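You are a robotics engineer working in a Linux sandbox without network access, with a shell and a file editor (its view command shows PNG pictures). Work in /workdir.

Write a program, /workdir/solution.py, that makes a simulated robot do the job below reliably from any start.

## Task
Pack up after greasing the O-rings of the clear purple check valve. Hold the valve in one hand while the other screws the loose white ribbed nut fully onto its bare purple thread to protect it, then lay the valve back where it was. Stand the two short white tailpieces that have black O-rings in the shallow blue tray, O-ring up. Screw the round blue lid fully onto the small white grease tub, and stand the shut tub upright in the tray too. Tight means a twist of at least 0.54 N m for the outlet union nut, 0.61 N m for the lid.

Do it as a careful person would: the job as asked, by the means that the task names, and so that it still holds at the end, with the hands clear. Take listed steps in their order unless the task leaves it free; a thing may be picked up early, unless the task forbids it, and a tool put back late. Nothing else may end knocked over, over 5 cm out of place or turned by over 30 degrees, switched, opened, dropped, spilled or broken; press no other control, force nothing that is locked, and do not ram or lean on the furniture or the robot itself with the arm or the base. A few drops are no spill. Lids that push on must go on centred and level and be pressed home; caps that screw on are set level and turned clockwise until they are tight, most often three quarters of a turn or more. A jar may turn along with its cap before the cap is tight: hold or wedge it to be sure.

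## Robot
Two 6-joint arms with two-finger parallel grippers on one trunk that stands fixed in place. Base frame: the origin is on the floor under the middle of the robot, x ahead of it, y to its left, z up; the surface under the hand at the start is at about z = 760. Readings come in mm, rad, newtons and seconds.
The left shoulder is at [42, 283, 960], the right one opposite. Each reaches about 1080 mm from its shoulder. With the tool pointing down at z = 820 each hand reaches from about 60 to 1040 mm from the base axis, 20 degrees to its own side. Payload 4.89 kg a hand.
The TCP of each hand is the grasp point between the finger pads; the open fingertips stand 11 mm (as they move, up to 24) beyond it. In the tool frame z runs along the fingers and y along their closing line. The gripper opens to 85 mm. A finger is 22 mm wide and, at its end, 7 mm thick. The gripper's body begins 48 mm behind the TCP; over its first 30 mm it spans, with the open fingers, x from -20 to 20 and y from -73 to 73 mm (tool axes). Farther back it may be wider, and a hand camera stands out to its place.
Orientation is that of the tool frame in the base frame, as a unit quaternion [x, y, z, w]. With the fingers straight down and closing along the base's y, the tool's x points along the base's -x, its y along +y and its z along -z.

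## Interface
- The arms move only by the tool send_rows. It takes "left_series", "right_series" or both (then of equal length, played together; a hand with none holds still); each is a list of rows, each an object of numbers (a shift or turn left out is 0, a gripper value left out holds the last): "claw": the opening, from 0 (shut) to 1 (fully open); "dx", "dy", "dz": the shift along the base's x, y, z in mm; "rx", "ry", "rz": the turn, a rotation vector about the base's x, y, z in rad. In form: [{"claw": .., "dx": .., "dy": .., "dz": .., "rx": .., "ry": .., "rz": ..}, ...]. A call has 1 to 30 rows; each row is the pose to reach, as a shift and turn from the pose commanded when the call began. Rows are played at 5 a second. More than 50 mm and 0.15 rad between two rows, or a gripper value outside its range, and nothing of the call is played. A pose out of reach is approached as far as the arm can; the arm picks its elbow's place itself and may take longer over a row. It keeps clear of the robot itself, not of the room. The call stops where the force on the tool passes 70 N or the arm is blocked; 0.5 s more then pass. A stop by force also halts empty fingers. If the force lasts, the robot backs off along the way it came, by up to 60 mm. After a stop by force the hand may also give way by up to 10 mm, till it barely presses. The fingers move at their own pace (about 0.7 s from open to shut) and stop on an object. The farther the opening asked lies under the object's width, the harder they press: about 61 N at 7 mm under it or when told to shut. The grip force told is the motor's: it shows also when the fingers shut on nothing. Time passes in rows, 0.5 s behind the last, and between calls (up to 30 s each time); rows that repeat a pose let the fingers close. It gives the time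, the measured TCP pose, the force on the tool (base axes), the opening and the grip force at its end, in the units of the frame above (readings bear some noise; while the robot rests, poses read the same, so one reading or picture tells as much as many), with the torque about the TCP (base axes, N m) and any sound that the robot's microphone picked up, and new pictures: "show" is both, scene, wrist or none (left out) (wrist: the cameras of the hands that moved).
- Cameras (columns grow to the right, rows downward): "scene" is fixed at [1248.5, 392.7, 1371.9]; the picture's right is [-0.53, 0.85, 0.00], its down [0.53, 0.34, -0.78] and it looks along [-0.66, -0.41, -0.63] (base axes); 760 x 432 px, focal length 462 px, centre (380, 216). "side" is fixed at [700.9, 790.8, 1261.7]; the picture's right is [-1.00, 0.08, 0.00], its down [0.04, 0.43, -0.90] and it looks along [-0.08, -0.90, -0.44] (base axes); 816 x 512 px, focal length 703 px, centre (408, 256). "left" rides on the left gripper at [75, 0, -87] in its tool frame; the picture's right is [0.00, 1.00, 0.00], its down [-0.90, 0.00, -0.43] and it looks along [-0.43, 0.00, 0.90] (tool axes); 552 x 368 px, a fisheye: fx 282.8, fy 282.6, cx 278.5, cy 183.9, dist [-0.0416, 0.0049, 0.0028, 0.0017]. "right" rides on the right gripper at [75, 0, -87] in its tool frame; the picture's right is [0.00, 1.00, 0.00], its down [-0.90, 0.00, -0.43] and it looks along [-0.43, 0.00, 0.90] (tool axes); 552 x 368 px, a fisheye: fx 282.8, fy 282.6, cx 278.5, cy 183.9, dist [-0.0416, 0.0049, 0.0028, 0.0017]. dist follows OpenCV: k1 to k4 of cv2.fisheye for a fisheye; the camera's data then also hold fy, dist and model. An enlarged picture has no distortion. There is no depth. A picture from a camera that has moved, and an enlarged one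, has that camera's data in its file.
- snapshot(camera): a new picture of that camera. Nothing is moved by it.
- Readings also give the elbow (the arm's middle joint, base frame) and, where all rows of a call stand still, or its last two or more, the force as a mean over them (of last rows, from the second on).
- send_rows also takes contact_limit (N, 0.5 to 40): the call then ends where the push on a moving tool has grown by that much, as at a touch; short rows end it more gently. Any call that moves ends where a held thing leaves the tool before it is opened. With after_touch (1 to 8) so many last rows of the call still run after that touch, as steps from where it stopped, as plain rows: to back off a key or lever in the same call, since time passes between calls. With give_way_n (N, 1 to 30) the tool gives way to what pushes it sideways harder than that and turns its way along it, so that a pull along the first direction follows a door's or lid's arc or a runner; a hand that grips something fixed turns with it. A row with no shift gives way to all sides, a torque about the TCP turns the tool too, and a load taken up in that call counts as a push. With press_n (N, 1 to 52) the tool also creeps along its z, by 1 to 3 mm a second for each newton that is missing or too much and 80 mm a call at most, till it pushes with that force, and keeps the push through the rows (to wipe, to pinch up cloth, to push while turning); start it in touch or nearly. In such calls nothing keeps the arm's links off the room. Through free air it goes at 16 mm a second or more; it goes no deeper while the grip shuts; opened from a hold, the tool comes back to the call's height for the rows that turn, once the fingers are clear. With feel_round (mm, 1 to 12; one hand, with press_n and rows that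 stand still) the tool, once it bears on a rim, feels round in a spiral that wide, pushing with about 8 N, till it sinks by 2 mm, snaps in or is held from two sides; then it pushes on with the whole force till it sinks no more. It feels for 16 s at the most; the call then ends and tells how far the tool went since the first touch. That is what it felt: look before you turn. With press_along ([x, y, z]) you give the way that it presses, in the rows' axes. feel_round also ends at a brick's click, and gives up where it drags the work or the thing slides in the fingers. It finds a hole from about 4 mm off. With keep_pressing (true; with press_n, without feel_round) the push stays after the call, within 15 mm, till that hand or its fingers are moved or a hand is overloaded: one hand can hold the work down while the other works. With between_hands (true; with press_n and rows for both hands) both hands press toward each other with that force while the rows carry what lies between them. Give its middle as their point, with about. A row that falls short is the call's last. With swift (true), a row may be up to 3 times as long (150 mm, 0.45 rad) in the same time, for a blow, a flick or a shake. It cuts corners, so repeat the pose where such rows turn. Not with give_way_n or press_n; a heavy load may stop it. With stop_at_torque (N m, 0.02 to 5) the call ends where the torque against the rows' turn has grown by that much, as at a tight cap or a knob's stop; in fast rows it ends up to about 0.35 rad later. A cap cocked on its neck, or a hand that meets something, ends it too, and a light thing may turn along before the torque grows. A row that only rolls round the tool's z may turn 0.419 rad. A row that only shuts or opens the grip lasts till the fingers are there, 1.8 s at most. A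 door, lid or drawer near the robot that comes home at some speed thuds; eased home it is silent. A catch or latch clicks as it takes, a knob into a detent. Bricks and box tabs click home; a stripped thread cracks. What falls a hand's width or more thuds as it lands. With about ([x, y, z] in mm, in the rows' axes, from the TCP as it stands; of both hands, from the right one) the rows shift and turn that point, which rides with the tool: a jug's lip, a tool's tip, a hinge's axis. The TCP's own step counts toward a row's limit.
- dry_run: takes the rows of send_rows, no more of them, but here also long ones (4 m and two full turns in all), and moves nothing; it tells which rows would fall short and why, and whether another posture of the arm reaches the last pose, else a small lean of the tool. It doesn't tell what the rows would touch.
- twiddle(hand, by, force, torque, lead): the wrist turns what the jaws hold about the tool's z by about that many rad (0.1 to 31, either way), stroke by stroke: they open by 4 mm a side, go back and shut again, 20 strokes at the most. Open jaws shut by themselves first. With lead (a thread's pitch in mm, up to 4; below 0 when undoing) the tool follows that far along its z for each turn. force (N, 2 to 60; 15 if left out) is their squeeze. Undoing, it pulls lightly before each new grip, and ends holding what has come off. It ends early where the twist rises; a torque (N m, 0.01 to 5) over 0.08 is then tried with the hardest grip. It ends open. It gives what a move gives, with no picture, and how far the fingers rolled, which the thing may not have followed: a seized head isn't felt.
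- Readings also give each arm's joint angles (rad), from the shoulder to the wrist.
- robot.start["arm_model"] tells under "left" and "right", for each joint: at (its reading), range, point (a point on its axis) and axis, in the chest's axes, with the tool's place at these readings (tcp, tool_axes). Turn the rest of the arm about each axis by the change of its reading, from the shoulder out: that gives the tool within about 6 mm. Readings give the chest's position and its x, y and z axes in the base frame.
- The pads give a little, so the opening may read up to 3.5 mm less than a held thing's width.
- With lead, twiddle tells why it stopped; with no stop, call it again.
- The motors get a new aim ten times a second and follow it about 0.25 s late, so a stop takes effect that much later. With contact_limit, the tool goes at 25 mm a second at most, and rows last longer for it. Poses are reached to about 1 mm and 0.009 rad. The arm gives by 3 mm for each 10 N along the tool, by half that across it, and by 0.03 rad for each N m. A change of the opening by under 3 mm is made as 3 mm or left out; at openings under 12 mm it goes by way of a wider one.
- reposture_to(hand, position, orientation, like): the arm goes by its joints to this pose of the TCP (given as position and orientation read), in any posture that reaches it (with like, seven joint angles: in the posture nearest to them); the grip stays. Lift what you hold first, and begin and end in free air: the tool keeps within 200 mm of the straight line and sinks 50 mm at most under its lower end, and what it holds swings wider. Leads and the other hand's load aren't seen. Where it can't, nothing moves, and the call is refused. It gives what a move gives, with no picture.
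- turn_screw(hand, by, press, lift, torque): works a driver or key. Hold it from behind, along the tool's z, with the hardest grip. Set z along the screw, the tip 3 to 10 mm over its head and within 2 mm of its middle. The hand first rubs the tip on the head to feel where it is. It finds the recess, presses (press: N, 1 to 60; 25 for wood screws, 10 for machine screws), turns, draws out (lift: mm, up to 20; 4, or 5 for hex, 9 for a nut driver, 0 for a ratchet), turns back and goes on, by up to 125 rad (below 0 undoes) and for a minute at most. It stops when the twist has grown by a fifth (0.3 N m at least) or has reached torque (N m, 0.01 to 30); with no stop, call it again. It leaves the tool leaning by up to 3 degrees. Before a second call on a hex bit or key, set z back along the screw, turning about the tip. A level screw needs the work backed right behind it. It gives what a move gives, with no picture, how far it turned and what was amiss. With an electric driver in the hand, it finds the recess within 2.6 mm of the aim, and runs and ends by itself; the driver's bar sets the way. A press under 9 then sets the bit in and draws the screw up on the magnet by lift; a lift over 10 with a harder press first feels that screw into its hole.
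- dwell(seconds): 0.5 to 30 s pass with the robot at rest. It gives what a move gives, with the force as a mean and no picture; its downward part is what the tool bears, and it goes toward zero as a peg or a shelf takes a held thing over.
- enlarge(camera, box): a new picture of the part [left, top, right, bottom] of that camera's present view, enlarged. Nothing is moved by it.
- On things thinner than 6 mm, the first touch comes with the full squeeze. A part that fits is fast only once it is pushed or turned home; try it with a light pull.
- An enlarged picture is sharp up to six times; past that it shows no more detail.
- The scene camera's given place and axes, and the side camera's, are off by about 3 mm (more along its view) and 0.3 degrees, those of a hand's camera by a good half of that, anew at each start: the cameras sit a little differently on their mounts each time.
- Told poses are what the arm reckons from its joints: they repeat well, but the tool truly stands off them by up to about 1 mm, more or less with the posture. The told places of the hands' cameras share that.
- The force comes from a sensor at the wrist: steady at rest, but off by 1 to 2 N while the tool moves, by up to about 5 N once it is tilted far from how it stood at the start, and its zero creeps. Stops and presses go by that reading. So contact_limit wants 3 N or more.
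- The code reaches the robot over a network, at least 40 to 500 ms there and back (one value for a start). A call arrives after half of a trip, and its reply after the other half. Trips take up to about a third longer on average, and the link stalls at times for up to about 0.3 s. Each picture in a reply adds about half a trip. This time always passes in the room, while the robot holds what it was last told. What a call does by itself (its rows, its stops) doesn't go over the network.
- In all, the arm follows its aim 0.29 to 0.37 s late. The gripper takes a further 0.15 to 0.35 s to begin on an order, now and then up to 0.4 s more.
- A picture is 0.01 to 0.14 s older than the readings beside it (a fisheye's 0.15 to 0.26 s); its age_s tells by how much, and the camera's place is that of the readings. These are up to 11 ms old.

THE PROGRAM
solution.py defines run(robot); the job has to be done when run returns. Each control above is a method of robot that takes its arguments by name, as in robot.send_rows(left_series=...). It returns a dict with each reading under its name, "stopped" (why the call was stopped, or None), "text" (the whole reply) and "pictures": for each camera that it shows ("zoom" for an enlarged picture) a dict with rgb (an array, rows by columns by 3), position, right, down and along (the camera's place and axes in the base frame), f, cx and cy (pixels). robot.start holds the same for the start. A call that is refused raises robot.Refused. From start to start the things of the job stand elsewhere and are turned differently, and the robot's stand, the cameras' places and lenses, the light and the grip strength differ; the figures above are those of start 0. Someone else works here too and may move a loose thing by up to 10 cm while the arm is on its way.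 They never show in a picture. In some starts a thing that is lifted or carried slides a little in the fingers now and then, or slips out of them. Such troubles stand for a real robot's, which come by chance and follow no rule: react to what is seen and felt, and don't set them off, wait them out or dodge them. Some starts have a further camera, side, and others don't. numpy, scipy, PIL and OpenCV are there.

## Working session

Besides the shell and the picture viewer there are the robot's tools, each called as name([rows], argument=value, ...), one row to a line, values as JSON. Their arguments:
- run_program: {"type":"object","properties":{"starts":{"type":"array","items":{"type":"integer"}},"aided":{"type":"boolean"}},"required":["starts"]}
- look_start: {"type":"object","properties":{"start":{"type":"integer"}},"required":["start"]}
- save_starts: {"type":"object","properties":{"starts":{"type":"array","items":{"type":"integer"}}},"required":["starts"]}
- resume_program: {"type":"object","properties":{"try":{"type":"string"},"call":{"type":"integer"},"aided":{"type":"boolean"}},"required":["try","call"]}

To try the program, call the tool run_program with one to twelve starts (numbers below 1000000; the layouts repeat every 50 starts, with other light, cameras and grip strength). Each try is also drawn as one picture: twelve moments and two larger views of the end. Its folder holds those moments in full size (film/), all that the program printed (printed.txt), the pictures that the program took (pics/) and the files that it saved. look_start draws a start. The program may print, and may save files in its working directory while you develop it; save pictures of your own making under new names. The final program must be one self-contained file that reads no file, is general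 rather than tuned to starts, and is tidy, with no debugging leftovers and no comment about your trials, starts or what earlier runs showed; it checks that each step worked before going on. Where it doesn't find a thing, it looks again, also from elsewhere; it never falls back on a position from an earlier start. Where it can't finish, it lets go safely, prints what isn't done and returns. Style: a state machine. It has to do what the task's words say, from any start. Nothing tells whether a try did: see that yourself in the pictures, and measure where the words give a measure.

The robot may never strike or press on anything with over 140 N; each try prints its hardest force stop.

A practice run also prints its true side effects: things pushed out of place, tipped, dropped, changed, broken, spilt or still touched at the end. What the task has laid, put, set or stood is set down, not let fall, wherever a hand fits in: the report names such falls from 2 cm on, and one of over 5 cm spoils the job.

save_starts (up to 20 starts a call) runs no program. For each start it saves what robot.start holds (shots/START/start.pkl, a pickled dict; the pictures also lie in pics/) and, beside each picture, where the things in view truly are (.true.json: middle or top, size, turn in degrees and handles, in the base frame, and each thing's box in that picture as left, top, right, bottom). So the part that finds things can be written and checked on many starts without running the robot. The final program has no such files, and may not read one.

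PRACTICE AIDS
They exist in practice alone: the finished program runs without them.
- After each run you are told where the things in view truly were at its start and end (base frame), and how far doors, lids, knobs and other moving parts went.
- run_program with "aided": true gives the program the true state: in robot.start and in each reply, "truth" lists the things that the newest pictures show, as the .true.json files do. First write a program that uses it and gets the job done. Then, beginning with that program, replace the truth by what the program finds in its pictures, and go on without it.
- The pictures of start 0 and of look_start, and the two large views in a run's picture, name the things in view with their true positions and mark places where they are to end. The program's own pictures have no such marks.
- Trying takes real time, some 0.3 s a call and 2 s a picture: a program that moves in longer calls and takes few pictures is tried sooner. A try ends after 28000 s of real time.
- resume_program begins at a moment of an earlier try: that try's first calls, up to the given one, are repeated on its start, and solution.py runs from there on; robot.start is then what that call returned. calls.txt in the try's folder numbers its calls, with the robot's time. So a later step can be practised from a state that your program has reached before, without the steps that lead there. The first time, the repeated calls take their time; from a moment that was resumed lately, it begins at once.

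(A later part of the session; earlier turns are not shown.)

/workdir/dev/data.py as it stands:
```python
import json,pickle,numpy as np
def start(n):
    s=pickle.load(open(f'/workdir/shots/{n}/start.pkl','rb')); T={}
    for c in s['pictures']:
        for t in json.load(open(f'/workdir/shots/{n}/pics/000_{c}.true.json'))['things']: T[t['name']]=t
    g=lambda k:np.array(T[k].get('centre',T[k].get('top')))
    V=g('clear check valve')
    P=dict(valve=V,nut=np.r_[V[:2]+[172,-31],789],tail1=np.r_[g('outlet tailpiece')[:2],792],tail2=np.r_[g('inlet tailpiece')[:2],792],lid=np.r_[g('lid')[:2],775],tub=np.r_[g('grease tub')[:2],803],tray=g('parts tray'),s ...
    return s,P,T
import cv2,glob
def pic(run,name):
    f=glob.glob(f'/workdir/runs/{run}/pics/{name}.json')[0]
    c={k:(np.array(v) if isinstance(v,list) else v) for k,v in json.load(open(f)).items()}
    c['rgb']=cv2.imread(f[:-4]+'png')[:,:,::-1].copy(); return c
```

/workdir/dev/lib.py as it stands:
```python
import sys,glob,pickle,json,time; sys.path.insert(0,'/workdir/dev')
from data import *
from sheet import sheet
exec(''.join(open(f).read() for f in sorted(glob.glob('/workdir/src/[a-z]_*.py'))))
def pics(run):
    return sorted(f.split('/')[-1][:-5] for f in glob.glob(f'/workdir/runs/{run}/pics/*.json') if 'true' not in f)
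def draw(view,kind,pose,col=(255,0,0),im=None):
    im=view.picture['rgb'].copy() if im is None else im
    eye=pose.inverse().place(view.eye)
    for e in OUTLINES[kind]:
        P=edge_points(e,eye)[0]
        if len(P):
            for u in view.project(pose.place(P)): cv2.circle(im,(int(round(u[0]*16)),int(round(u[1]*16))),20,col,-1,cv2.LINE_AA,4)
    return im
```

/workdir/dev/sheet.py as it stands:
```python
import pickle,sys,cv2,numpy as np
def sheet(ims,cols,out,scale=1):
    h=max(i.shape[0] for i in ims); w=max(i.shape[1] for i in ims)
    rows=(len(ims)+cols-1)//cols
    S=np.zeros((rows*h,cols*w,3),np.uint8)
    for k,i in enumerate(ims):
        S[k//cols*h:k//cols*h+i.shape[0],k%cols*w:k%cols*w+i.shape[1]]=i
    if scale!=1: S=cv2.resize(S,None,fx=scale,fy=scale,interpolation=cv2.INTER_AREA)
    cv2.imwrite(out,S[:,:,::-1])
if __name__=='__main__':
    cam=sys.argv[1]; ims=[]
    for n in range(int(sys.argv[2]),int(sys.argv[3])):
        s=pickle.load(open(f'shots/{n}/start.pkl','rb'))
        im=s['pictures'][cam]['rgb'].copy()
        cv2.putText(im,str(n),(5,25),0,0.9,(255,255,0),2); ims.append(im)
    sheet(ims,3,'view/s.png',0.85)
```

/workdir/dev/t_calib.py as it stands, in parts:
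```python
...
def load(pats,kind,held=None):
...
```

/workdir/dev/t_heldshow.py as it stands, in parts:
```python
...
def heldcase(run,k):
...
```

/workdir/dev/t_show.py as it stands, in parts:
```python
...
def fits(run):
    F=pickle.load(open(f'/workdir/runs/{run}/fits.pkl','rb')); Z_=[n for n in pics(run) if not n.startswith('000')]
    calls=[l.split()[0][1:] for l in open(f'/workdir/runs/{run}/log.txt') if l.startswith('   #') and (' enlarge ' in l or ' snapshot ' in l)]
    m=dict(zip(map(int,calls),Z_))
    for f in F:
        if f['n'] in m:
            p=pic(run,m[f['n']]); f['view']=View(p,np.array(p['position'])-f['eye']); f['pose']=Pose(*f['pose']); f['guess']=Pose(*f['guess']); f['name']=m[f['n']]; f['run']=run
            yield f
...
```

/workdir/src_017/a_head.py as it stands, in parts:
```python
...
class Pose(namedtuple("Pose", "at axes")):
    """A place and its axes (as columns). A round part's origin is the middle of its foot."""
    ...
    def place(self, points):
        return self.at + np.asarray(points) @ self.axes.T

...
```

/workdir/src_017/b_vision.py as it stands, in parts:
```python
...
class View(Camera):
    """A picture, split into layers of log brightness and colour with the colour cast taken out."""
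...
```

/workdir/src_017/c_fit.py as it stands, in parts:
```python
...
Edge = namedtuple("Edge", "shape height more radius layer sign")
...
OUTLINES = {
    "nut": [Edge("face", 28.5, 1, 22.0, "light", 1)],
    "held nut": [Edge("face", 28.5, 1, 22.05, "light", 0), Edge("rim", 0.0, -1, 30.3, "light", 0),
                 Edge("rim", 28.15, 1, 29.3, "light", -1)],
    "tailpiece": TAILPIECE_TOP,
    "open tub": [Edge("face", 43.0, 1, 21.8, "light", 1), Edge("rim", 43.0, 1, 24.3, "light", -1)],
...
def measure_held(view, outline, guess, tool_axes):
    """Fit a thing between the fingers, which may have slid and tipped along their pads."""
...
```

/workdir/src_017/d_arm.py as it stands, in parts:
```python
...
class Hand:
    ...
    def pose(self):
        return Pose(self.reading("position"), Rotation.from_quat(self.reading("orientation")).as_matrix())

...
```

```bash
cd /workdir; cat src/g_rescue.py; cat dev/hook.py
```

```text
# ---------------------------------------------------------------- things that have been dropped

# How a part is taken when it is upside down, measured from its top.
UPTURNED = {"nut": PARTS["nut"], "lid": PARTS["lid"],
            "tailpiece": PARTS["tailpiece"]._replace(width=42.0, pinch=24.0, tips=11.0),
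            "tub": PARTS["tub"]._replace(width=64.0, pinch=37.0, tips=25.0)}
# The height of its axis and the axis's slope when it lies on its side.
LYING = {"nut": (30.3, 0.0), "lid": (27.0, 0.0), "tailpiece": (23.0, 0.13), "tub": (30.0, -0.14)}
# Leans of the tool for a quarter turn, and whether its camera is then on top.
QUARTER_LEANS = (np.radians(50), True), (np.radians(40), False)


def busy_map(views):
    """For each cell of the bench, how rich in edges the views agree it is."""
    points = grid(BENCH, 4.0, 20.0)
    maps = []
    for view in views:
        edges = sum(np.hypot(*np.gradient(view.layers[layer])) for layer in ("light", "blue"))
        view.layers["busy"] = cv2.GaussianBlur(np.minimum(edges, 0.08), (0, 0), 2.0)
        plane = view.sample("busy", view.project(points))
        maps.append(cv2.blur(np.nan_to_num(plane - np.nanpercentile(plane, 25), nan=0.08), (7, 7)))
    return points, np.sort(maps, axis=0)[1].astype(np.float32)


def resting_poses(kind, place, yaws):
    """Ways in which a part may have come to rest about the place, each with the play that it has."""
    height, (lying, slope) = PARTS[kind].height, LYING[kind]
    reach = 25.0 if kind == "tub" else 15.0
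    for spot in grid(around(place + 5.0, reach), 10.0, place[2] - TABLE).reshape(-1, 3):
        yield standing(spot), [8, 8, 2, 0, 0, 0]
        yield standing(spot + height * Z, -Z), [8, 8, 2, 0, 0, 0]
        for yaw in yaws:
            axis = unit(heading(yaw) + slope * Z)
            yield standing(spot + lying * Z - height / 2 * axis, axis), [8, 8, 2, 0.03, 0.03, 0.25]
        for yaw in yaws[::2]:
            axis = unit(0.45 * heading(yaw) + Z)
            yield standing(spot + (height / 2 + 9) * Z - height / 2 * axis, axis), [8, 8, 5, 0.15, 0.15, 0]


def measure_any_way(views, kind, place, yaws):
    """Fit a part that stands, is upside down, or lies with its top toward one of the yaws.

    The best rough fits are refined in each view by itself, which takes up that view's camera error.
    """
    outline, fits = "whole " + kind, []
    rough = [fit(views, outline, pose, play, reach=9.0, close=1.5) for pose, play in resting_poses(kind, place, yaws)]
    for start in sorted(rough, key=lambda found: -found.hits * found.support)[:12]:
        fine = [fit([view], outline, start.pose, [2, 2, 2, 0, 0, 0], reach=3.0) for view in views]
        poses, supports, hits = zip(*fine)
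        middle = np.mean([pose.at for pose in poses], axis=0)
        fits.append(Fit(Pose(middle, start.pose.axes), np.mean(supports), sum(hits)))
    return max(fits, key=lambda found: found.hits * found.support)


class Rescue:
    """Finds a thing that is gone from its place, and stands it up again if it has toppled."""

    def __init__(self, bench):
        self.bench = bench
        self.background = None      # the busy map of the bench without its small parts

    def survey(self, views):
        bench = self.bench
        points, busy = busy_map(views)
        for thing in bench.things:
            if thing.kind not in LYING:
                thing.lost_at = None
        bench.survey(views)
        if self.background is None:
            self.background = cv2.dilate(busy, np.ones((3, 3), np.uint8))
            for thing in bench.things:
                if thing.pose and thing not in (bench.valve, bench.tray):
                    self.background[np.linalg.norm(points - thing.middle, axis=2) < 50] = 0
        news = (busy - self.background) * on_table(points)
        for thing in bench.things:
            if thing.lost_at is not None and thing.kind in LYING:
                any(self.examine(thing, place) for place in self.suspects(thing, views, points, news))
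        hand = bench.carrying()
        if hand and hand.load is bench.lid and not bench.tub.pose:
            self.look_under_lid(hand)
        bench.forget_clutter()

    def look_under_lid(self, hand):
        """See whether the tub has come up along with its lid."""
        bench, view = self.bench, hand.look(hand.held.at, 55)
        lid = measure_held(view, "lid top", hand.held, hand.pose.axes).pose
        foot = lid.shifted(-(LID_SEAT + 1.5) * lid.z)
        found = fit([view], "tub foot", foot, [0.7, 0.7, 2, 0.02, 0.02, 0], reach=3.0)
        if found.support > 0.45:
            bench.lid.fitted, bench.tub.kind = True, "tub"
            hand.hold(bench.tub, found.pose)

    def suspects(self, thing, views, points, news):
        """Places where the lost thing may be, the likeliest first."""
        bench = self.bench
        news = cv2.GaussianBlur(news, (0, 0), 4.0)
        peaks = (news == cv2.dilate(news, np.ones((11, 11), np.uint8))) & (news > 0.008)
        places = [(votes, pose.at) for votes, pose in poll(views, thing.kind) if votes > 0.9]
        places += [(80 * news[i, j], points[i, j]) for i, j in zip(*np.nonzero(peaks))]
        places += [(0.5, thing.lost_at)]
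        chosen = []
        for _, place in sorted(places, key=lambda p: apart(p[1], thing.lost_at) / 150 - p[0]):
            if (on_table(place) and tilt_needed(bench.nearest_hand(place), place) < 1.0
                    and not bench.occupied(place, thing) and all(apart(place, other) > 20 for other in chosen)):
                chosen.append(bench.floor(place))
        return chosen[:4]

    def examine(self, thing, place, yaws=ALL_ROUND[::2]):
        """Look at the place from three sides; tells whether the thing is there."""
        bench = self.bench
        hand = bench.nearest_hand(place)
        bench.park(bench.other(hand))
        views = []
        for yaw in (-2.1, 0.0, 2.1):
            bench.look_down(hand, place + 20 * Z, 110.0, yaw)
            views.append(hand.look(place + 20 * Z, 65.0))
        found = measure_any_way(views, thing.kind, place, yaws)
        if found.support > 0.55:
            thing.pose, thing.lost_at = found.pose, None
            if not thing.upset:
                thing.pose = standing(bench.floor(found.pose.at))
        return found.support > 0.55

    def grasps(self, thing):
        """How to take the toppled thing: its measures, the grasps that can turn it, and those that only move it."""
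        pose, part = thing.pose, thing.part
        if pose.z[2] > 0.6:
            return part, [pinch_pose(part, pose, swing(Z, pose.z) @ aim(yaw)) for yaw in ALL_ROUND], []
        if pose.z[2] < -0.6:
            part, foot = UPTURNED[thing.kind], standing(self.bench.floor(pose.at))
            return (part, [pinch_pose(part, foot, aim(yaw, *lean)) for yaw in ALL_ROUND for lean in QUARTER_LEANS],
                    [pinch_pose(part, foot, aim(yaw)) for yaw in ALL_ROUND])
        yaw, pinch = bearing(-pose.z), pose.place(part.pinch * Z)
        steep = [aim(yaw, tilt, tilt > 0) for tilt in np.radians([-35, -20, -1, 1, 20])]
        return (part, [pinch_pose(part, pose, aim(yaw, *lean)) for lean in QUARTER_LEANS],
                [Pose(pinch - (tip_length(part.width) - 10) * axes[:, 2], axes) for axes in steep])

    def quarter_turn(self, thing):
        """Turn the thing a quarter of a turn toward upright, or else move it to where that can be done."""
        bench = self.bench
        part, turning, moving = self.grasps(thing)
        for hand in bench.hands:
            bench.park(hand)
        plans = []
        for hand in bench.hands:
            for poses, turns in ((turning, True), (moving, False)):
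                cost, grasp = best_pose(hand, poses, part.width + 16, bench.obstacles(hand, [thing]))
                plans.append((cost + (0 if turns else 25), grasp, hand, turns))
        _, grasp, hand, turns = min(plans, key=lambda plan: plan[0])
        if grasp is None:
            raise Mishap(f"no hand reaches the toppled {thing.name}")
        bench.travel(hand, grasp.shifted(-45 * grasp.z), opening=part.width + 16, settle=2)
        if hand.feel(grasp) or not hand.grasp(thing, part.width):
            hand.fingers(part.width + 16)
            thing.lose(thing.middle)
            raise Mishap(f"the toppled {thing.name} could not be picked up")
        hand.move(hand.pose.shifted(60 * Z), settle=0)
        held, spot = hand.held, bench.free_spot(hand, hand.pose.at)
        if turns and held.z[2] > -0.7:
            target = bench.plan_put(hand, spot)
        else:
            axis = -heading(bearing(hand.pose.z)) if turns else held.z
            height = LYING[thing.kind][0] if axis[2] > -0.7 else thing.part.height / 2
            rest = Pose(spot + height * Z - thing.part.height / 2 * axis, swing(held.z, axis) @ held.axes)
            across = bearing(spot - hand.base) + np.pi / 2 - bearing(axis)
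            target = bench.best_put(hand, [rest.turned(rot(Z * (across + turn)), spot)
                                           for turn in np.radians([-20, 0, 20, 160, 180, 200])])
        bench.set_down(hand, target)
        place, yaws = bench.floor(thing.middle), bearing(thing.pose.z) + np.radians([0, -20, 20])
        thing.lose(place)
        if not self.examine(thing, place, yaws):
            raise Mishap(f"the {thing.name} did not stay where it was put")
# ======== dev logging
import functools, traceback, time as _time, pickle as _pickle
_LOG = open('log.txt', 'w'); _S = dict(n=0, truth={}, r=None, job=None)
def log(*a):
    print(*a, file=_LOG, flush=True)
def _r(v, d=1):
    return np.round(np.asarray(v, float), d).tolist()
_NAMES = {'valve': ['clear check valve'], 'valve end': ['clear check valve'], 'capped valve': ['clear check valve'], 'lid top': ['lid'], 'nut': ['outlet union nut'], 'held nut': ['outlet union nut'],
          'tailpiece': ['outlet tailpiece', 'inlet tailpiece'], 'lid': ['lid'], 'open tub': ['grease tub'], 'tub': ['grease tub'], 'tray': ['parts tray']}
def _c(t):
    return np.array(t.get('centre', t.get('top')), float)
def _tr(kind, near):
    ts = [_S['truth'][n] for n in _NAMES.get(kind, []) if n in _S['truth']]
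    if not ts: return ''
    t = min(ts, key=lambda t: np.linalg.norm(_c(t)[:2]-near[:2]))
    return f"TRUE {_c(t).tolist()} yaw {t.get('yaw')} tilt {t.get('tilt')}"
class _Proxy:
    def __init__(s, robot):
        s._robot = robot; s.start = robot.start; s.Refused = robot.Refused; s._note(robot.start)
    def _note(s, r):
        t = r.get('truth'); out = []
        for x in ((t['things'] if isinstance(t, dict) else t) if t else []):
            old = _S['truth'].get(x['name']); _S['truth'][x['name']] = x
            if x['name'] in sum(_NAMES.values(), ['red desk sign']) and (old is None or np.abs(_c(old)-_c(x)).max() > 1.5 or abs(old.get('tilt', 0)-x.get('tilt', 0)) > 1):
                rel = ''
                R_ = _S['r']
                if R_:
                    for h in ('left', 'right'):
                        P = Pose(np.array(R_[h+'_position']), Rotation.from_quat(R_[h+'_orientation']).as_matrix())
                        if np.linalg.norm(P.at-_c(x)) < 70: rel += f" in {h} {_r(P.inverse().place(_c(x)))}"
                out.append(f"      ~ {x['name']} {_c(x).tolist()} yaw {x.get('yaw')} tilt {x.get('tilt')}{rel}")
        return out
    def __getattr__(s, name):
        f = getattr(s._robot, name)
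        def call(**kw):
            try:
                r = f(**kw)
            except s.Refused as e:
                log('   REFUSED', name, e); raise
            _S['n'] += 1
            if 'left_position' in r: _S['r'] = r
            if name == 'send_rows' or name == 'dwell':
                hs = [h for h in ('left', 'right') if h+'_series' in kw] or ['left', 'right']
                o = {k: (_r(v) if k == 'about' else v) for k, v in kw.items() if not k.endswith('_series')}
                extra = [l for l in r['text'].split('\n') if not l.startswith(('left', 'right', 'chest', 'time_s')) and l.strip()]
                for h in hs:
                    log(f"   #{_S['n']} t={r['time_s']} {h[0].upper()} n={len(kw.get(h+'_series', []))} {o or ''} p={r[h+'_position']} F={r[h+'_ft_force']} T={r[h+'_ft_torque']} o={r[h+'_opening']} g={r[h+'_grip_force']} j6={r[h+'_joint angles'][6]} {extra or ''}")
            else:
                log(f"   #{_S['n']} {name} {kw}")
            for l in s._note(r): log(l)
            return r
        return call
_FITS = []
_measure0 = measure
def measure(view, kind, guess, *a, **k):
    _S['quiet'] = True
    try: f = _measure0(view, kind, guess, *a, **k)
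    finally: _S['quiet'] = False
    log(f"   MEASURE {kind} guess {_r(guess.at)} -> {_r(f.pose.at, 2)} z {_r(f.pose.z, 3)} yaw {np.degrees(bearing(f.pose.axes[:, 0])):.1f} support {f.support:.2f} {_tr(kind, f.pose.at)}")
    _FITS.append(dict(n=_S['n'], kind=kind, guess=tuple(guess), pose=tuple(f.pose), eye=view.eye, support=f.support, truth=dict(_S['truth']), r={k: v for k, v in (_S['r'] or {}).items() if k.startswith(('left', 'right'))}))
    return f
_held0 = measure_held
def measure_held(view, kind, guess, *a, **k):
    _S['quiet'] = True
    try: f = _held0(view, kind, guess, *a, **k)
    finally: _S['quiet'] = False
    log(f"   HELD {kind} guess {_r(guess.at)} -> {_r(f.pose.at, 2)} z {_r(f.pose.z, 3)} support {f.support:.2f} {_tr(kind, f.pose.at)}")
    _FITS.append(dict(n=_S['n'], kind=kind, held=True, guess=tuple(guess), pose=tuple(f.pose), eye=view.eye, support=f.support, truth=dict(_S['truth']), r={k: v for k, v in (_S['r'] or {}).items() if k.startswith(('left', 'right'))}))
    return f
_any0 = measure_any_way
def measure_any_way(views, kind, place, yaws):
    t0 = _time.process_time(); f = _any0(views, kind, place, yaws)
    log(f"   ANY {kind} place {_r(place)} -> mid {_r(f.pose.place(PARTS[kind].height/2*Z), 1)} z {_r(f.pose.z, 2)} support {f.support:.2f} hits {f.hits} cpu {_time.process_time()-t0:.1f} {_tr(kind, f.pose.at)}")
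    _FITS.append(dict(n=_S['n'], kind=kind, any=True, place=place, pose=tuple(f.pose), eye=[v.eye for v in views], support=f.support, truth=dict(_S['truth'])))
    return f
def _wrap(cls, name, after=None):
    f = getattr(cls, name)
    @functools.wraps(f)
    def g(self, *a, **k):
        args = [getattr(x, 'name', None) or (round(float(x), 2) if isinstance(x, (float, np.floating)) else '') for x in a]
        log(f"{'== ' if cls is Job else ' - '}{name} {args or ''} #{_S['n']}")
        try:
            r = f(self, *a, **k)
        except Mishap as e:
            log(f" ! {name}: {e}"); raise
        if after: after(self, r)
        return r
    setattr(cls, name, g)
for _n, _f in list(vars(Job).items()):
    if callable(_f) and _f.__code__.co_argcount == 1 and _n not in ('run', '__init__', 'choose', 'undone'): _wrap(Job, _n)
def _after_survey(b, r):
    for t in b.things: log('     SURVEY', t.name, t.kind, t.pose and _r(t.pose.at), t.pose and _r(t.pose.z, 2), t.pose and _tr(t.kind, t.pose.at))
    log('     clutter', len(b.clutter))
_wrap(Rescue, 'survey', lambda r, _: _after_survey(r.bench, _))
for _n in ('examine', 'quarter_turn'): _wrap(Rescue, _n, lambda r, x: log('     ->', [(t.name, t.pose and _r(t.middle), t.pose and _r(t.pose.z, 2), t.pose and _tr(t.kind, t.pose.at)) for t in r.bench.things if t.upset or not t.pose]))
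for _n in ('take', 'set_down', 'bring_near', 'put_aside', 'abandon', 'park'):
    if hasattr(Bench, _n): _wrap(Bench, _n)
def _after_joint(j, r):
    if j.hand.load is j.cap and (j.body.pose or j.holder.load): log(f"     depth {j.depth:.2f} roll {j.hand.roll:.2f} turned {j.turned:.2f} grip {_r(j.hand.grip.at, 2)} z {_r(j.hand.grip.z, 3)} camerr {_r(j.hand.camera_error, 2)} -> {r}")
for _n in ('find_neck', 'check_grip', 'set_cap', 'regrip', 'turn', 'run_down', 'tighten', 'part', 'come_to_cap', 'hand_over', 'unscrew'):
    if hasattr(Joint, _n): _wrap(Joint, _n, _after_joint)
_run0 = run
def run(robot):
    t0 = _time.process_time()
    try:
        _run0(_Proxy(robot))
    except Exception:
        log(traceback.format_exc()); print(traceback.format_exc()[-900:])
    _pickle.dump(_FITS, open('fits.pkl', 'wb'))
    print('END t', _S['r'] and _S['r']['time_s'], 'calls', _S['n'], 'cpu', round(_time.process_time()-t0, 1))
```

```bash
cd /workdir; cat > dev/t_heldvar.py <<'EOF'
from t_heldshow import *
import lib, multiprocessing as mp
cases=[]
for d in sorted(sum((glob.glob('/workdir/runs/'+p) for p in sys.argv[2:]),[])):
    try: F=pickle.load(open(d+'/fits.pkl','rb'))
    except Exception: continue
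    for k,f in enumerate(F):
        if f.get('held') and f['kind']=='held nut' and 'outlet union nut' in f['truth']:
            T=np.array(f['truth']['outlet union nut']['centre'])
            if np.linalg.norm(Pose(*f['guess']).place(14.5*Z)-T)<20: cases.append((d.split('/')[-1],k))
var=sys.argv[1]
base=list(OUTLINES['held nut'])
if 'A' in var: OUTLINES['held nut']=base+[Edge("face",0.0,1,27.15,"light",0)]
def one(c):
    try: f,v,ax=heldcase(*c)
    except Exception as e: return None
    T=np.array(f['truth']['outlet union nut']['centre']); G=Pose(*f['guess'])
    t=time.process_time()
    m=measure_held(v,'held nut',G,ax)
    return (float(np.linalg.norm(m.pose.place(14.5*Z)-T)),round(m.support,2),c,(m.pose.place(14.5*Z)-T).round(1).tolist(),(G.place(14.5*Z)-T).round(1).tolist(),time.process_time()-t)
with mp.Pool(2) as p: R=[r for r in p.map(one,cases) if r]
R.sort(key=lambda r:-r[0])
print(var,len(R),'median',np.median([r[0] for r in R]).round(2),'sup',np.percentile([r[1] for r in R],[0,5,50]).round(2),'cpu',np.mean([r[5] for r in R]).round(2))
for r in R[:8]: print(round(r[0],1),*r[1:5])
EOF
cd dev; time OMP_NUM_THREADS=1 python t_heldvar.py 0 '017*' '018*'
```

```text
0 112 median 1.25 sup [0.   0.47 0.86] cpu 0.79
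22.2 0.67 ('017_start1104', 11) [17.8, 2.9, 13.0] [4.2, 1.2, 11.6]
18.2 0.53 ('017_start1707', 7) [15.9, 2.2, -8.4] [1.7, 0.4, 0.8]
18.1 0.5 ('018_start3017', 7) [11.7, 1.6, -13.7] [2.6, -0.1, -0.2]
17.6 0.5 ('017_start1554', 11) [13.4, 2.0, -11.2] [-0.4, 0.4, 0.3]
17.5 0.67 ('018_start3020', 11) [15.2, 3.0, -8.2] [2.0, 1.1, 0.3]
17.1 0.6 ('018_start3013', 8) [16.1, 3.2, -4.9] [1.2, 0.3, 0.5]
16.2 0.4 ('017_start1503', 8) [11.4, 3.8, -10.8] [-2.5, -0.6, 0.3]
15.2 0.53 ('018_start3015', 7) [11.3, 1.9, -9.9] [0.9, 0.6, 0.7]
real	0m50.600s
user	1m32.910s
sys	0m0.870s
```

```bash
cd /workdir/dev; python t_heldshow.py 018_start3012#2 018_start3012#3 017_start1104#2 018_start3020#2
```

```text
018_start3012#2 guess-true [-0.5  0.1  0.1] near truth 0.65 [-1.   1.3 -0.2] now 0.66 [-0.4  2.2  7.7]
018_start3012#3 guess-true [-1.1 -0.9 12.9] near truth 0.54 [ 1.  -0.9  0.4] now 0.6 [ 0.7 -1.   7.4]
017_start1104#2 guess-true [ 1.6  1.3 -0.1] near truth 0.57 [1.9 1.1 0.1] now 0.67 [ 1.   0.3 -7.4]
018_start3020#2 guess-true [ 0.1  1.8 -0.5] near truth 0.64 [0.6 2.  0.6] now 0.66 [ 0.6  1.  -7.1]
```

View /workdir/view/a.png

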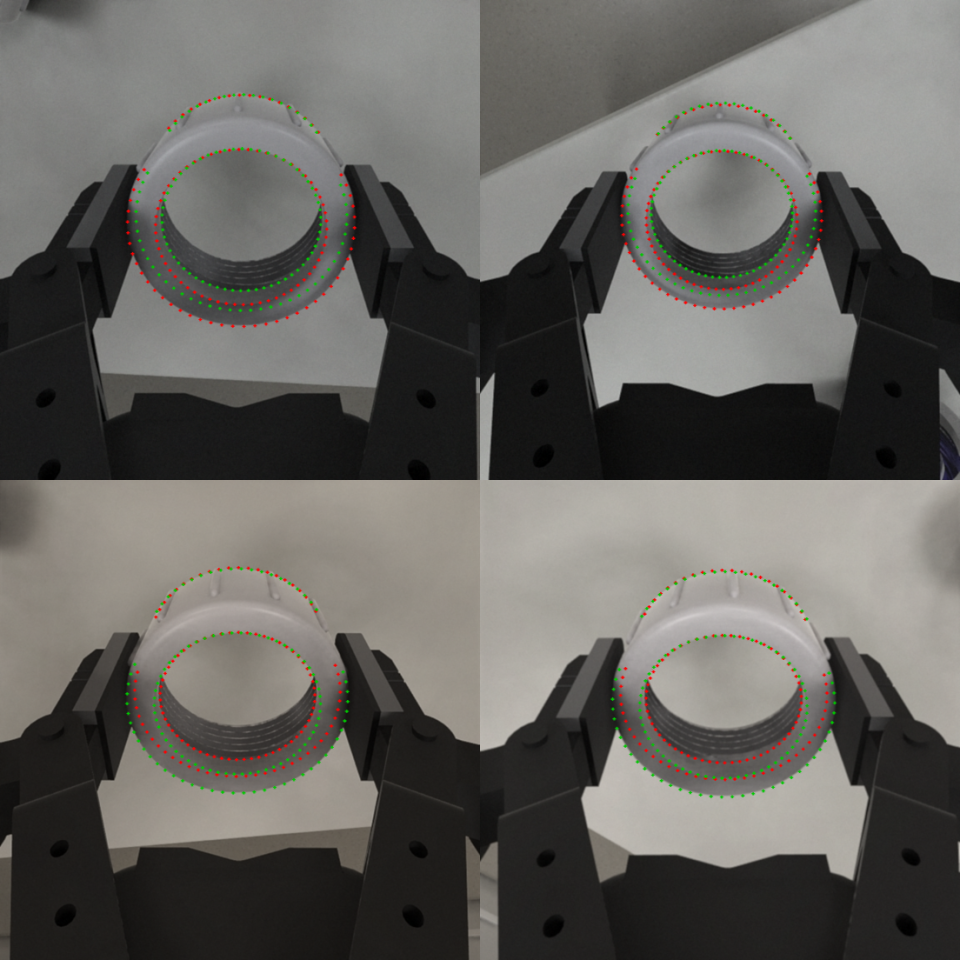

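```bash
cd /workdir/runs/018_start3012; ls pics | grep png | head -20 | tr '\n' ' '; echo; grep -n -E "enlarge|snapshot|HELD" log.txt | head -32 | cut -c1-210; head -12 calls.txt | cut -c1-150
```

```text
000_left.png 000_right.png 000_scene.png 000_side.png 003_scene.png 004_side.png 006_left.png 009_left.png 012_right.png 015_right.png 019_zoom.png 021_zoom.png 027_zoom.png 035_scene.png 036_side.png 038_left.png 041_left.png 045_right.png 047_right.png 052_zoom.png 
6:   #3 snapshot {'camera': 'scene'}
7:   #4 snapshot {'camera': 'side'}
9:   #6 snapshot {'camera': 'left'}
11:   #8 snapshot {'camera': 'left'}
15:   #11 snapshot {'camera': 'right'}
17:   #13 snapshot {'camera': 'right'}
34:   #16 enlarge {'camera': 'right', 'box': [207, 98, 347, 238]}
37:   #18 enlarge {'camera': 'right', 'box': [184, 115, 371, 302]}
46:   #23 enlarge {'camera': 'right', 'box': [150, 116, 402, 368]}
47:   HELD held nut guess [731.5, -202.9, 814.6] -> [731.64, -200.79, 822.17] z [0.001, 0.0, 1.0] support 0.66 TRUE [732.0, -203.0, 829.0] yaw 35.0 tilt 0
67:   #29 snapshot {'camera': 'scene'}
68:   #30 snapshot {'camera': 'side'}
70:   #32 snapshot {'camera': 'left'}
72:   #34 snapshot {'camera': 'left'}
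77:   #37 snapshot {'camera': 'right'}
80:   #39 snapshot {'camera': 'right'}
96:   #42 enlarge {'camera': 'right', 'box': [142, 112, 410, 368]}
97:   HELD held nut guess [596.9, -209.9, 815.4] -> [598.7, -210.05, 809.95] z [-0.011, -0.001, 1.0] support 0.60 TRUE [598.0, -209.0, 817.0] yaw -174.0 tilt 1
106:   #48 enlarge {'camera': 'right', 'box': [207, 101, 346, 240]}
113:   #51 enlarge {'camera': 'left', 'box': [115, 0, 447, 329]}
116:   #53 enlarge {'camera': 'left', 'box': [114, 0, 446, 329]}
119:   #55 enlarge {'camera': 'left', 'box': [84, 0, 478, 368]}
131:   #61 enlarge {'camera': 'right', 'box': [206, 86, 348, 228]}
134:   #63 enlarge {'camera': 'right', 'box': [179, 98, 373, 291]}
146:   #69 enlarge {'camera': 'right', 'box': [179, 0, 376, 158]}
147:   HELD valve end guess [610.9, -0.7, 980.1] -> [611.18, -1.12, 977.65] z [-0.003, -0.009, 1.0] support 0.88 TRUE [611.0, -1.0, 977.0] yaw 56.0 tilt 1
150:   #71 enlarge {'camera': 'right', 'box': [178, 0, 374, 158]}
151:   HELD valve end guess [611.1, -1.1, 977.8] -> [612.4, 1.31, 977.5] z [0.0, -0.008, 1.0] support 0.88 TRUE [611.0, -1.0, 977.0] yaw 56.0 tilt 1
153:   #72 enlarge {'camera': 'right', 'box': [148, 118, 404, 368]}
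154:   HELD held nut guess [537.5, -13.9, 1089.4] -> [538.02, -12.94, 1083.32] z [-0.005, -0.003, 1.0] support 0.88 TRUE [537.0, -14.0, 1097.0] yaw -5.0 tilt 0
165:   #79 enlarge {'camera': 'right', 'box': [152, 113, 400, 361]}
166:   HELD held nut guess [611.7, -0.3, 1040.7] -> [611.43, 0.43, 1040.38] z [-0.001, -0.009, 1.0] support 0.88 TRUE [611.0, 0.0, 1054.0] yaw -5.0 tilt 1
1 1.7 s send_rows
2 3.4 s send_rows
3 3.5 s snapshot
4 3.7 s snapshot
5 5.9 s send_rows
6 6.0 s snapshot
7 8.6 s send_rows
8 8.7 s snapshot
9 11.0 s send_rows
10 13.1 s send_rows
11 13.2 s snapshot
12 15.8 s send_rows
```

```bash
cd /workdir/runs/018_start3012; sed -n 30,108p log.txt | cut -c1-230 | grep -v "^ - park"; ls pics | grep zoom.png | head -6
```

```text
 - bring_near ['right', 'nut'] #14
 - take ['right', 'nut', 0.21] #14
   #15 t=30.2 R n=19  p=[922.6, -96.8, 885.0] F=[0.1, 0.0, -0.7] T=[0.02, -0.02, -0.02] o=78.5 g=0.0 j6=2.302 
   #16 enlarge {'camera': 'right', 'box': [207, 98, 347, 238]}
   MEASURE nut guess [930.0, -84.0, 760.0] -> [932.95, -84.5, 754.37] z [0.0, 0.0, 1.0] yaw 0.0 support 1.00 TRUE [933.0, -85.0, 774.0] yaw 45.0 tilt 0
   #17 t=31.9 R n=4  p=[931.5, -86.2, 822.9] F=[0.3, 0.1, -0.2] T=[-0.02, 0.04, -0.01] o=77.9 g=0.1 j6=2.313 
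   #18 enlarge {'camera': 'right', 'box': [184, 115, 371, 302]}
   MEASURE nut guess [933.0, -84.5, 760.0] -> [932.28, -84.72, 758.32] z [0.0, 0.0, 1.0] yaw 0.0 support 1.00 TRUE [933.0, -85.0, 774.0] yaw 45.0 tilt 0
   #19 t=35.0 R n=11 {'contact_limit': 5.0} p=[931.6, -86.4, 784.0] F=[0.1, -0.2, 0.2] T=[0.0, 0.02, 0.0] o=77.9 g=0.0 j6=2.313 
   #20 t=37.3 R n=2  p=[931.6, -86.5, 784.4] F=[0.0, -0.2, 0.4] T=[0.03, 0.02, 0.0] o=63.4 g=43.2 j6=2.313 
   #21 t=38.5 R n=2  p=[931.6, -86.2, 824.0] F=[-0.2, -0.3, -0.8] T=[0.03, -0.02, -0.02] o=63.4 g=42.7 j6=2.313 
      ~ outlet union nut [933.0, -85.0, 814.0] yaw 45.0 tilt 0 in right [-0.3, 0.5, 10.1]
 - put_aside ['right'] #21
   #22 t=42.1 R n=14  p=[730.3, -204.3, 839.0] F=[-0.2, -0.4, -0.2] T=[0.02, -0.01, 0.0] o=63.4 g=42.7 j6=2.372 
      ~ outlet union nut [732.0, -203.0, 829.0] yaw 35.0 tilt 0 in right [0.0, 0.4, 10.2]
   #23 enlarge {'camera': 'right', 'box': [150, 116, 402, 368]}
   HELD held nut guess [731.5, -202.9, 814.6] -> [731.64, -200.79, 822.17] z [0.001, 0.0, 1.0] support 0.66 TRUE [732.0, -203.0, 829.0] yaw 35.0 tilt 0
 - set_down ['right', ''] #23
   #24 t=47.0 R n=1  p=[730.8, -205.3, 831.3] F=[-0.2, 0.0, -0.4] T=[-0.01, -0.02, 0.0] o=63.4 g=42.8 j6=2.37 
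      ~ outlet union nut [732.0, -204.0, 821.0] yaw 35.0 tilt 0 in right [-0.4, 0.0, 10.4]
   #25 t=50.2 R n=14 {'contact_limit': 4.0} p=[730.0, -205.3, 790.2] F=[0.2, 0.0, 0.6] T=[0.01, -0.01, -0.01] o=63.4 g=42.7 j6=2.37 ["stopped in row 13 (right hand): the force on the tool changed by as much as was asked; the comma
      ~ outlet union nut [731.0, -204.0, 775.0] yaw 35.0 tilt 0 in right [-1.6, -0.2, 15.2]
   #26 t=51.6 R n=3  p=[729.8, -205.3, 831.5] F=[-0.2, -0.1, -0.7] T=[0.01, -0.04, -0.03] o=63.4 g=42.6 j6=2.37 
      ~ outlet union nut [731.0, -204.0, 816.0] yaw 35.0 tilt 0 in right [-1.4, 0.0, 15.5]
 ! set_down: the nut did not come to rest where it should
 ! put_aside: the nut did not come to rest where it should
 ! bring_near: the nut did not come to rest where it should
 ! take_valve: the nut did not come to rest where it should
== recover  #26
   #27 t=52.9 R n=3  p=[729.5, -205.3, 871.6] F=[-0.4, 0.0, -1.0] T=[0.01, -0.05, -0.04] o=63.4 g=42.7 j6=2.37 
      ~ outlet union nut [731.0, -204.0, 856.0] yaw 35.0 tilt 0 in right [-1.2, 0.3, 15.7]
== survey  #27
   #28 t=57.2 R n=18  p=[469.7, -329.9, 1040.7] F=[0.6, -0.1, -0.3] T=[0.01, 0.09, -0.02] o=63.4 g=42.7 j6=-0.108 
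      ~ outlet union nut [471.0, -330.0, 1025.0] yaw 166.0 tilt 12 in right [-1.3, -0.1, 15.7]
   #29 snapshot {'camera': 'scene'}
   #30 snapshot {'camera': 'side'}
   #31 t=59.6 L n=7  p=[419.6, 89.5, 1029.5] F=[-0.5, 0.5, 0.1] T=[-0.07, -0.06, 0.0] o=85.1 g=0.0 j6=0.468 
   #32 snapshot {'camera': 'left'}
   #33 t=62.3 L n=9  p=[720.6, 170.8, 1030.1] F=[-0.3, -0.1, 0.5] T=[0.03, -0.05, 0.0] o=85.1 g=0.0 j6=-0.136 
   #34 snapshot {'camera': 'left'}
   #35 t=64.7 L n=8  p=[469.1, 329.3, 1040.2] F=[-0.3, 0.2, -0.2] T=[-0.01, -0.05, -0.01] o=85.1 g=0.1 j6=-0.108 
   #36 t=67.5 R n=10  p=[419.5, -90.0, 1030.0] F=[0.8, -0.6, 0.1] T=[0.09, 0.12, 0.0] o=63.4 g=42.6 j6=0.463 
      ~ outlet union nut [421.0, -90.0, 1014.0] yaw 166.0 tilt 12 in right [-1.5, -0.0, 16.0]
   #37 snapshot {'camera': 'right'}
   #38 t=70.8 R n=12  p=[721.0, -169.8, 1029.8] F=[-0.1, 0.2, -0.7] T=[-0.02, -0.03, -0.01] o=63.4 g=42.6 j6=-0.126 
      ~ outlet union nut [722.0, -169.0, 1014.0] yaw -177.0 tilt 12 in right [-1.2, 0.5, 15.8]
   #39 snapshot {'camera': 'right'}
   #40 t=73.7 R n=10  p=[469.7, -330.7, 1039.2] F=[0.4, 0.1, -0.5] T=[-0.01, 0.05, -0.01] o=63.4 g=42.9 j6=-0.112 
      ~ outlet union nut [471.0, -331.0, 1024.0] yaw 166.0 tilt 12 in right [-1.3, -0.3, 15.2]
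 - survey [''] #40
     SURVEY valve valve [784.3, -43.9, 790.5] [-0.9, -0.45, -0.0] TRUE [762.0, -54.0, 791.0] yaw 111.0 tilt 90
     SURVEY first tailpiece tailpiece [774.0, 98.0, 760.0] [0.0, 0.0, 1.0] TRUE [778.0, 99.0, 776.0] yaw 45.0 tilt 0
     SURVEY second tailpiece tailpiece [888.0, -184.0, 760.0] [0.0, 0.0, 1.0] TRUE [891.0, -184.0, 776.0] yaw 45.0 tilt 0
     SURVEY lid lid [658.0, 118.0, 760.0] [0.0, 0.0, 1.0] TRUE [658.0, 120.0, 767.0] yaw 45.0 tilt 0
     SURVEY tub open tub [510.0, -78.0, 760.0] [0.0, 0.0, 1.0] TRUE [508.0, -79.0, 781.0] yaw 18.0 tilt 0
     SURVEY tray tray [985.3, 71.5, 760.0] [0.0, 0.0, 1.0] TRUE [988.0, 68.0, 764.0] yaw -41.0 tilt None
     clutter 256
== put_down  #40
 - put_aside ['right'] #40
   #41 t=82.1 R n=12  p=[600.1, -208.7, 832.2] F=[0.7, -0.2, 0.3] T=[0.05, 0.07, -0.02] o=63.4 g=43.1 j6=-0.188 
      ~ outlet union nut [598.0, -209.0, 817.0] yaw -174.0 tilt 1 in right [-1.0, 0.5, 15.3]
   #42 enlarge {'camera': 'right', 'box': [142, 112, 410, 368]}
   HELD held nut guess [596.9, -209.9, 815.4] -> [598.7, -210.05, 809.95] z [-0.011, -0.001, 1.0] support 0.60 TRUE [598.0, -209.0, 817.0] yaw -174.0 tilt 1
 - set_down ['right', ''] #42
   #43 t=86.6 R n=1  p=[598.5, -210.5, 837.3] F=[0.4, 0.2, 0.2] T=[-0.01, 0.03, -0.02] o=63.4 g=43.3 j6=-0.19 
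      ~ outlet union nut [597.0, -211.0, 822.0] yaw -174.0 tilt 0 in right [-1.7, 0.0, 15.3]
   #44 t=90.1 R n=14 {'contact_limit': 4.0} p=[599.9, -210.0, 789.6] F=[0.3, 0.2, 0.8] T=[-0.01, 0.02, 0.01] o=63.4 g=43.0 j6=-0.19 ["stopped in row 14 (right hand): the force on the tool changed by as much as was asked; the comma
      ~ outlet union nut [598.0, -211.0, 775.0] yaw -174.0 tilt 0 in right [-1.0, -0.3, 14.7]
   #45 t=91.6 R n=2  p=[599.8, -210.1, 789.6] F=[0.1, 0.2, 0.9] T=[-0.01, -0.02, 0.01] o=74.9 g=0.1 j6=-0.19 
   #46 t=92.5 R n=1  p=[599.5, -210.3, 829.7] F=[0.1, -0.1, 0.5] T=[0.03, -0.01, -0.02] o=74.9 g=0.0 j6=-0.19 
   #47 t=94.0 R n=4  p=[610.1, -206.1, 884.8] F=[0.5, 0.0, 0.2] T=[0.0, 0.04, 0.0] o=74.9 g=0.0 j6=-0.187 
   #48 enlarge {'camera': 'right', 'box': [207, 101, 346, 240]}
   MEASURE nut guess [598.1, -210.7, 760.0] -> [598.34, -211.27, 766.98] z [0.0, 0.0, 1.0] yaw 0.0 support 1.00 TRUE [598.0, -211.0, 774.0] yaw -174.0 tilt 0
== take_valve  #48
019_zoom.png
021_zoom.png
027_zoom.png
052_zoom.png
059_zoom.png
064_zoom.png
```

```bash
cd /workdir/dev; cat > t_zerr.py <<'EOF'
from lib import *
H={'nut':(['outlet union nut'],14.5),'lid':(['lid'],7.5),'tailpiece':(['inlet tailpiece','outlet tailpiece'],16),'open tub':(['grease tub'],21.5),'tub':(['grease tub'],21.5)}
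allr={}
for d in sorted(sum((glob.glob('/workdir/runs/'+p) for p in sys.argv[1:]),[])):
    try: F=pickle.load(open(d+'/fits.pkl','rb'))
    except Exception: continue
    run=d.split('/')[-1]
    J=[json.load(open(f'{d}/pics/{n}.json')) for n in pics(run) if n.endswith('zoom')]
    E=np.array([j['position'] for j in J])
    per={}
    for f in F:
        if f.get('held') or f.get('any') or f['kind'] not in H or f['support']<0.6: continue
        h=min(('left','right'),key=lambda h:np.linalg.norm(np.array(f['r'][h+'_position'])-f['eye']))
        e=E[np.argmin(np.linalg.norm(E-f['eye'],axis=1))]
        raw=f['pose'][0][2]-f['guess'][0][2]+(e-f['eye'])[2]
        per.setdefault(h,[]).append((f['kind'],raw))
    for h,l in per.items():
        m=np.median([x[1] for x in l])
        if len(l)>4:
            for k,x in l: allr.setdefault(k,[]).append(x-m)
        print(run[4:],h[0],round(m,1),' '.join(f'{k[0]}{x:.0f}' for k,x in l))
for k,x in allr.items(): print(k,len(x),np.percentile(x,[0,5,50,95,100]).round(1))
EOF
python t_zerr.py '018*' '016*' | tail -45
```

```text
start1104 r -1.8 n-2 n-1 n-2 n-2 n-2
start1104 l -2.0 t-2 t-2 t-2 t-2 t-2 t-2 l-3 l-3 o-2 o-2
start1106 r 1.1 n1 n1 n1 n2 n2
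start1106 l 1.6 t2 t3 t2 t2 t3 t2 l1 l1 o2 o1 t1 t1 t2 t2 t1 t1 t0
start1107 r 1.1 n1 n1
start1107 l -3.5 t-3 t-3 t-3 t-3 t-3 t-3 l-4 l-4 o-3 o-4 t-4 t-5 t-4 t-2 t-2 t-2 t-4
start1108 r 2.1 n2 n2 t2 t2 t1
start1108 l -1.0 t0 t0 t0 l-1 l-1 o-1 o-1 t-1 t-2 t-1 t-1 t-1 t-1 t-2
start1109 r 3.8 n4 n4 t4 t4 t4
start1109 l -0.6 t-0 t0 t-1 l-1 l-1 o-1 o-1 t-1 t-1 t-1 t-0 t-0 t-0 t-2
start37 r -1.3 n-2 n-1 n-2 n-1 n-1
start37 l 0.5 t1 t1 t1 t1 t1 t0 l0 l0 o1 o0 t-0 t-0 t-0 t0 t2 t1 t0
start38 r 0.6 n1 n1
start38 l 1.7 t2 t2 t2 t2 t2 t2 l1 l1 o1 o1 t0 t1 t1 t2 t2 t2 t1
start39 r -2.9 n-3 n-2 t-3 t-3 t-3 l-4 l-3 o-3 o-3 t-4
start39 l -0.4 t0 t0 t0 t-1 t-1 t-0 t-0 t-1 t-1
start3010 r 3.4 n3 n3 n4
start3010 l -0.4 t0 t0 t-0 t-0 t0 t0 l-1 l-1 o-1 o-1 t-2 t-0 t-0 t-1 t-1 t-0 t-2
start3011 r 1.4 n2 n1 n1 n1 n1
start3011 l 3.4 t4 t4 t4 t4 t4 t3 l3 l3 o2 o3 t3 t4 t4 t4 t3 t3 t2
start3012 r 1.4 n-6 n-6 n2 n1 n2
start3012 l -2.9 t-2 t-2 t-3 t-4 t-4 t-4 l-3 l-3 o-2 o-3 t-4 t-5 t-5 t-4 t-2 t-2 t-3
start3013 r 1.7 n1 n1 n2 t2 t2 t2
start3013 l 1.6 t2 t2 t2 l2 l2 o2 o1 t0 t0 t1 t1 t2 t2 t1
start3014 r 1.3 n2 n2 t1 t1 t1
start3014 l -2.0 t-1 t-1 t-2 l-2 l-2 o-2 o-2 t-3 t-3 t-3 t-3 t-2 t-2 t-3
start3015 r 1.6 n2 n2
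start3015 l -0.9 t-0 t-0 t-0 t-0 t0 t-0 l-2 l-2 o-1 o-1 t-2 t-1 t-1 t-1 t-1 t-1 t-3
start3016 r -2.4 n-2 n-2 n-2 t-2 t-3 t-2 t-3
start3016 l -0.9 t-1 t-0 t-1 l-1 l-1 o-1 o-1 t-2 t-2 t-2 t-1 t-1 t-1 t-2
start3017 r 2.0 n2 n2
start3017 l 0.2 t1 t1 t1 t1 t1 t1 l-0 l-0 o0 o0 t-0 t0 t0 t-0 t0 t0 t-0 t0 t-1
start3018 r -1.2 n-1 n-1 n-1 t-1 t-1 t-2
start3018 l -3.8 t-3 t-3 t-3 l-4 l-4 o-4 o-4 t-4 t-5 t-4 t-4 t-3 t-3 t-4
start3019 r -0.9 n0 n0 t-1 t-1 t-1 l-1 l-1 o-1 o-1 t-1
start3019 l 0.5 t1 t2 t1 t0 t0 t1 t1 t1 t-1
start3020 r -1.4 n-2 n-1 n-1 n-1 n-1
start3020 l 0.5 t1 t1 t1 t1 t1 t1 l0 l0 o1 o0 t-0 t-0 t-0 t0 t1 t1 t-0
start3021 r -1.1 n-0 n0 t-1 t-1 t-1 l-1 l-1 o-1 o-1 t-2
start3021 l 1.5 t2 t2 t2 t1 t1 t2 t2 t1 t1
nut 55 [-7.  -0.5  0.1  0.9  1.4]
lid 48 [-1.1 -0.9 -0.3  0.1  0.5]
open tub 48 [-1.  -0.8 -0.1  0.2  0.6]
tub 117 [-2.  -1.4 -0.6  0.3  1.8]
tailpiece 191 [-1.  -0.4  0.4  1.1  1.5]
```

```bash
cd /workdir/dev; cat > /tmp/v.py <<'EOF'
import sys; sys.path.insert(0,'/workdir/dev')
from lib import *
run='018_start3012'
F=pickle.load(open(f'/workdir/runs/{run}/fits.pkl','rb'))
ims=[]
for k,n in ((0,'019_zoom'),(1,'021_zoom')):
    f=F[k]; p=pic(run,n); v=View(p,p['position']-f['eye'])
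    ims.append(cv2.resize(draw(v,'nut',Pose(*f['pose'])),(560,560),interpolation=cv2.INTER_AREA))
sheet(ims,2,'/workdir/view/a.png')
EOF
python /tmp/v.py
```

```text
(no output)
```

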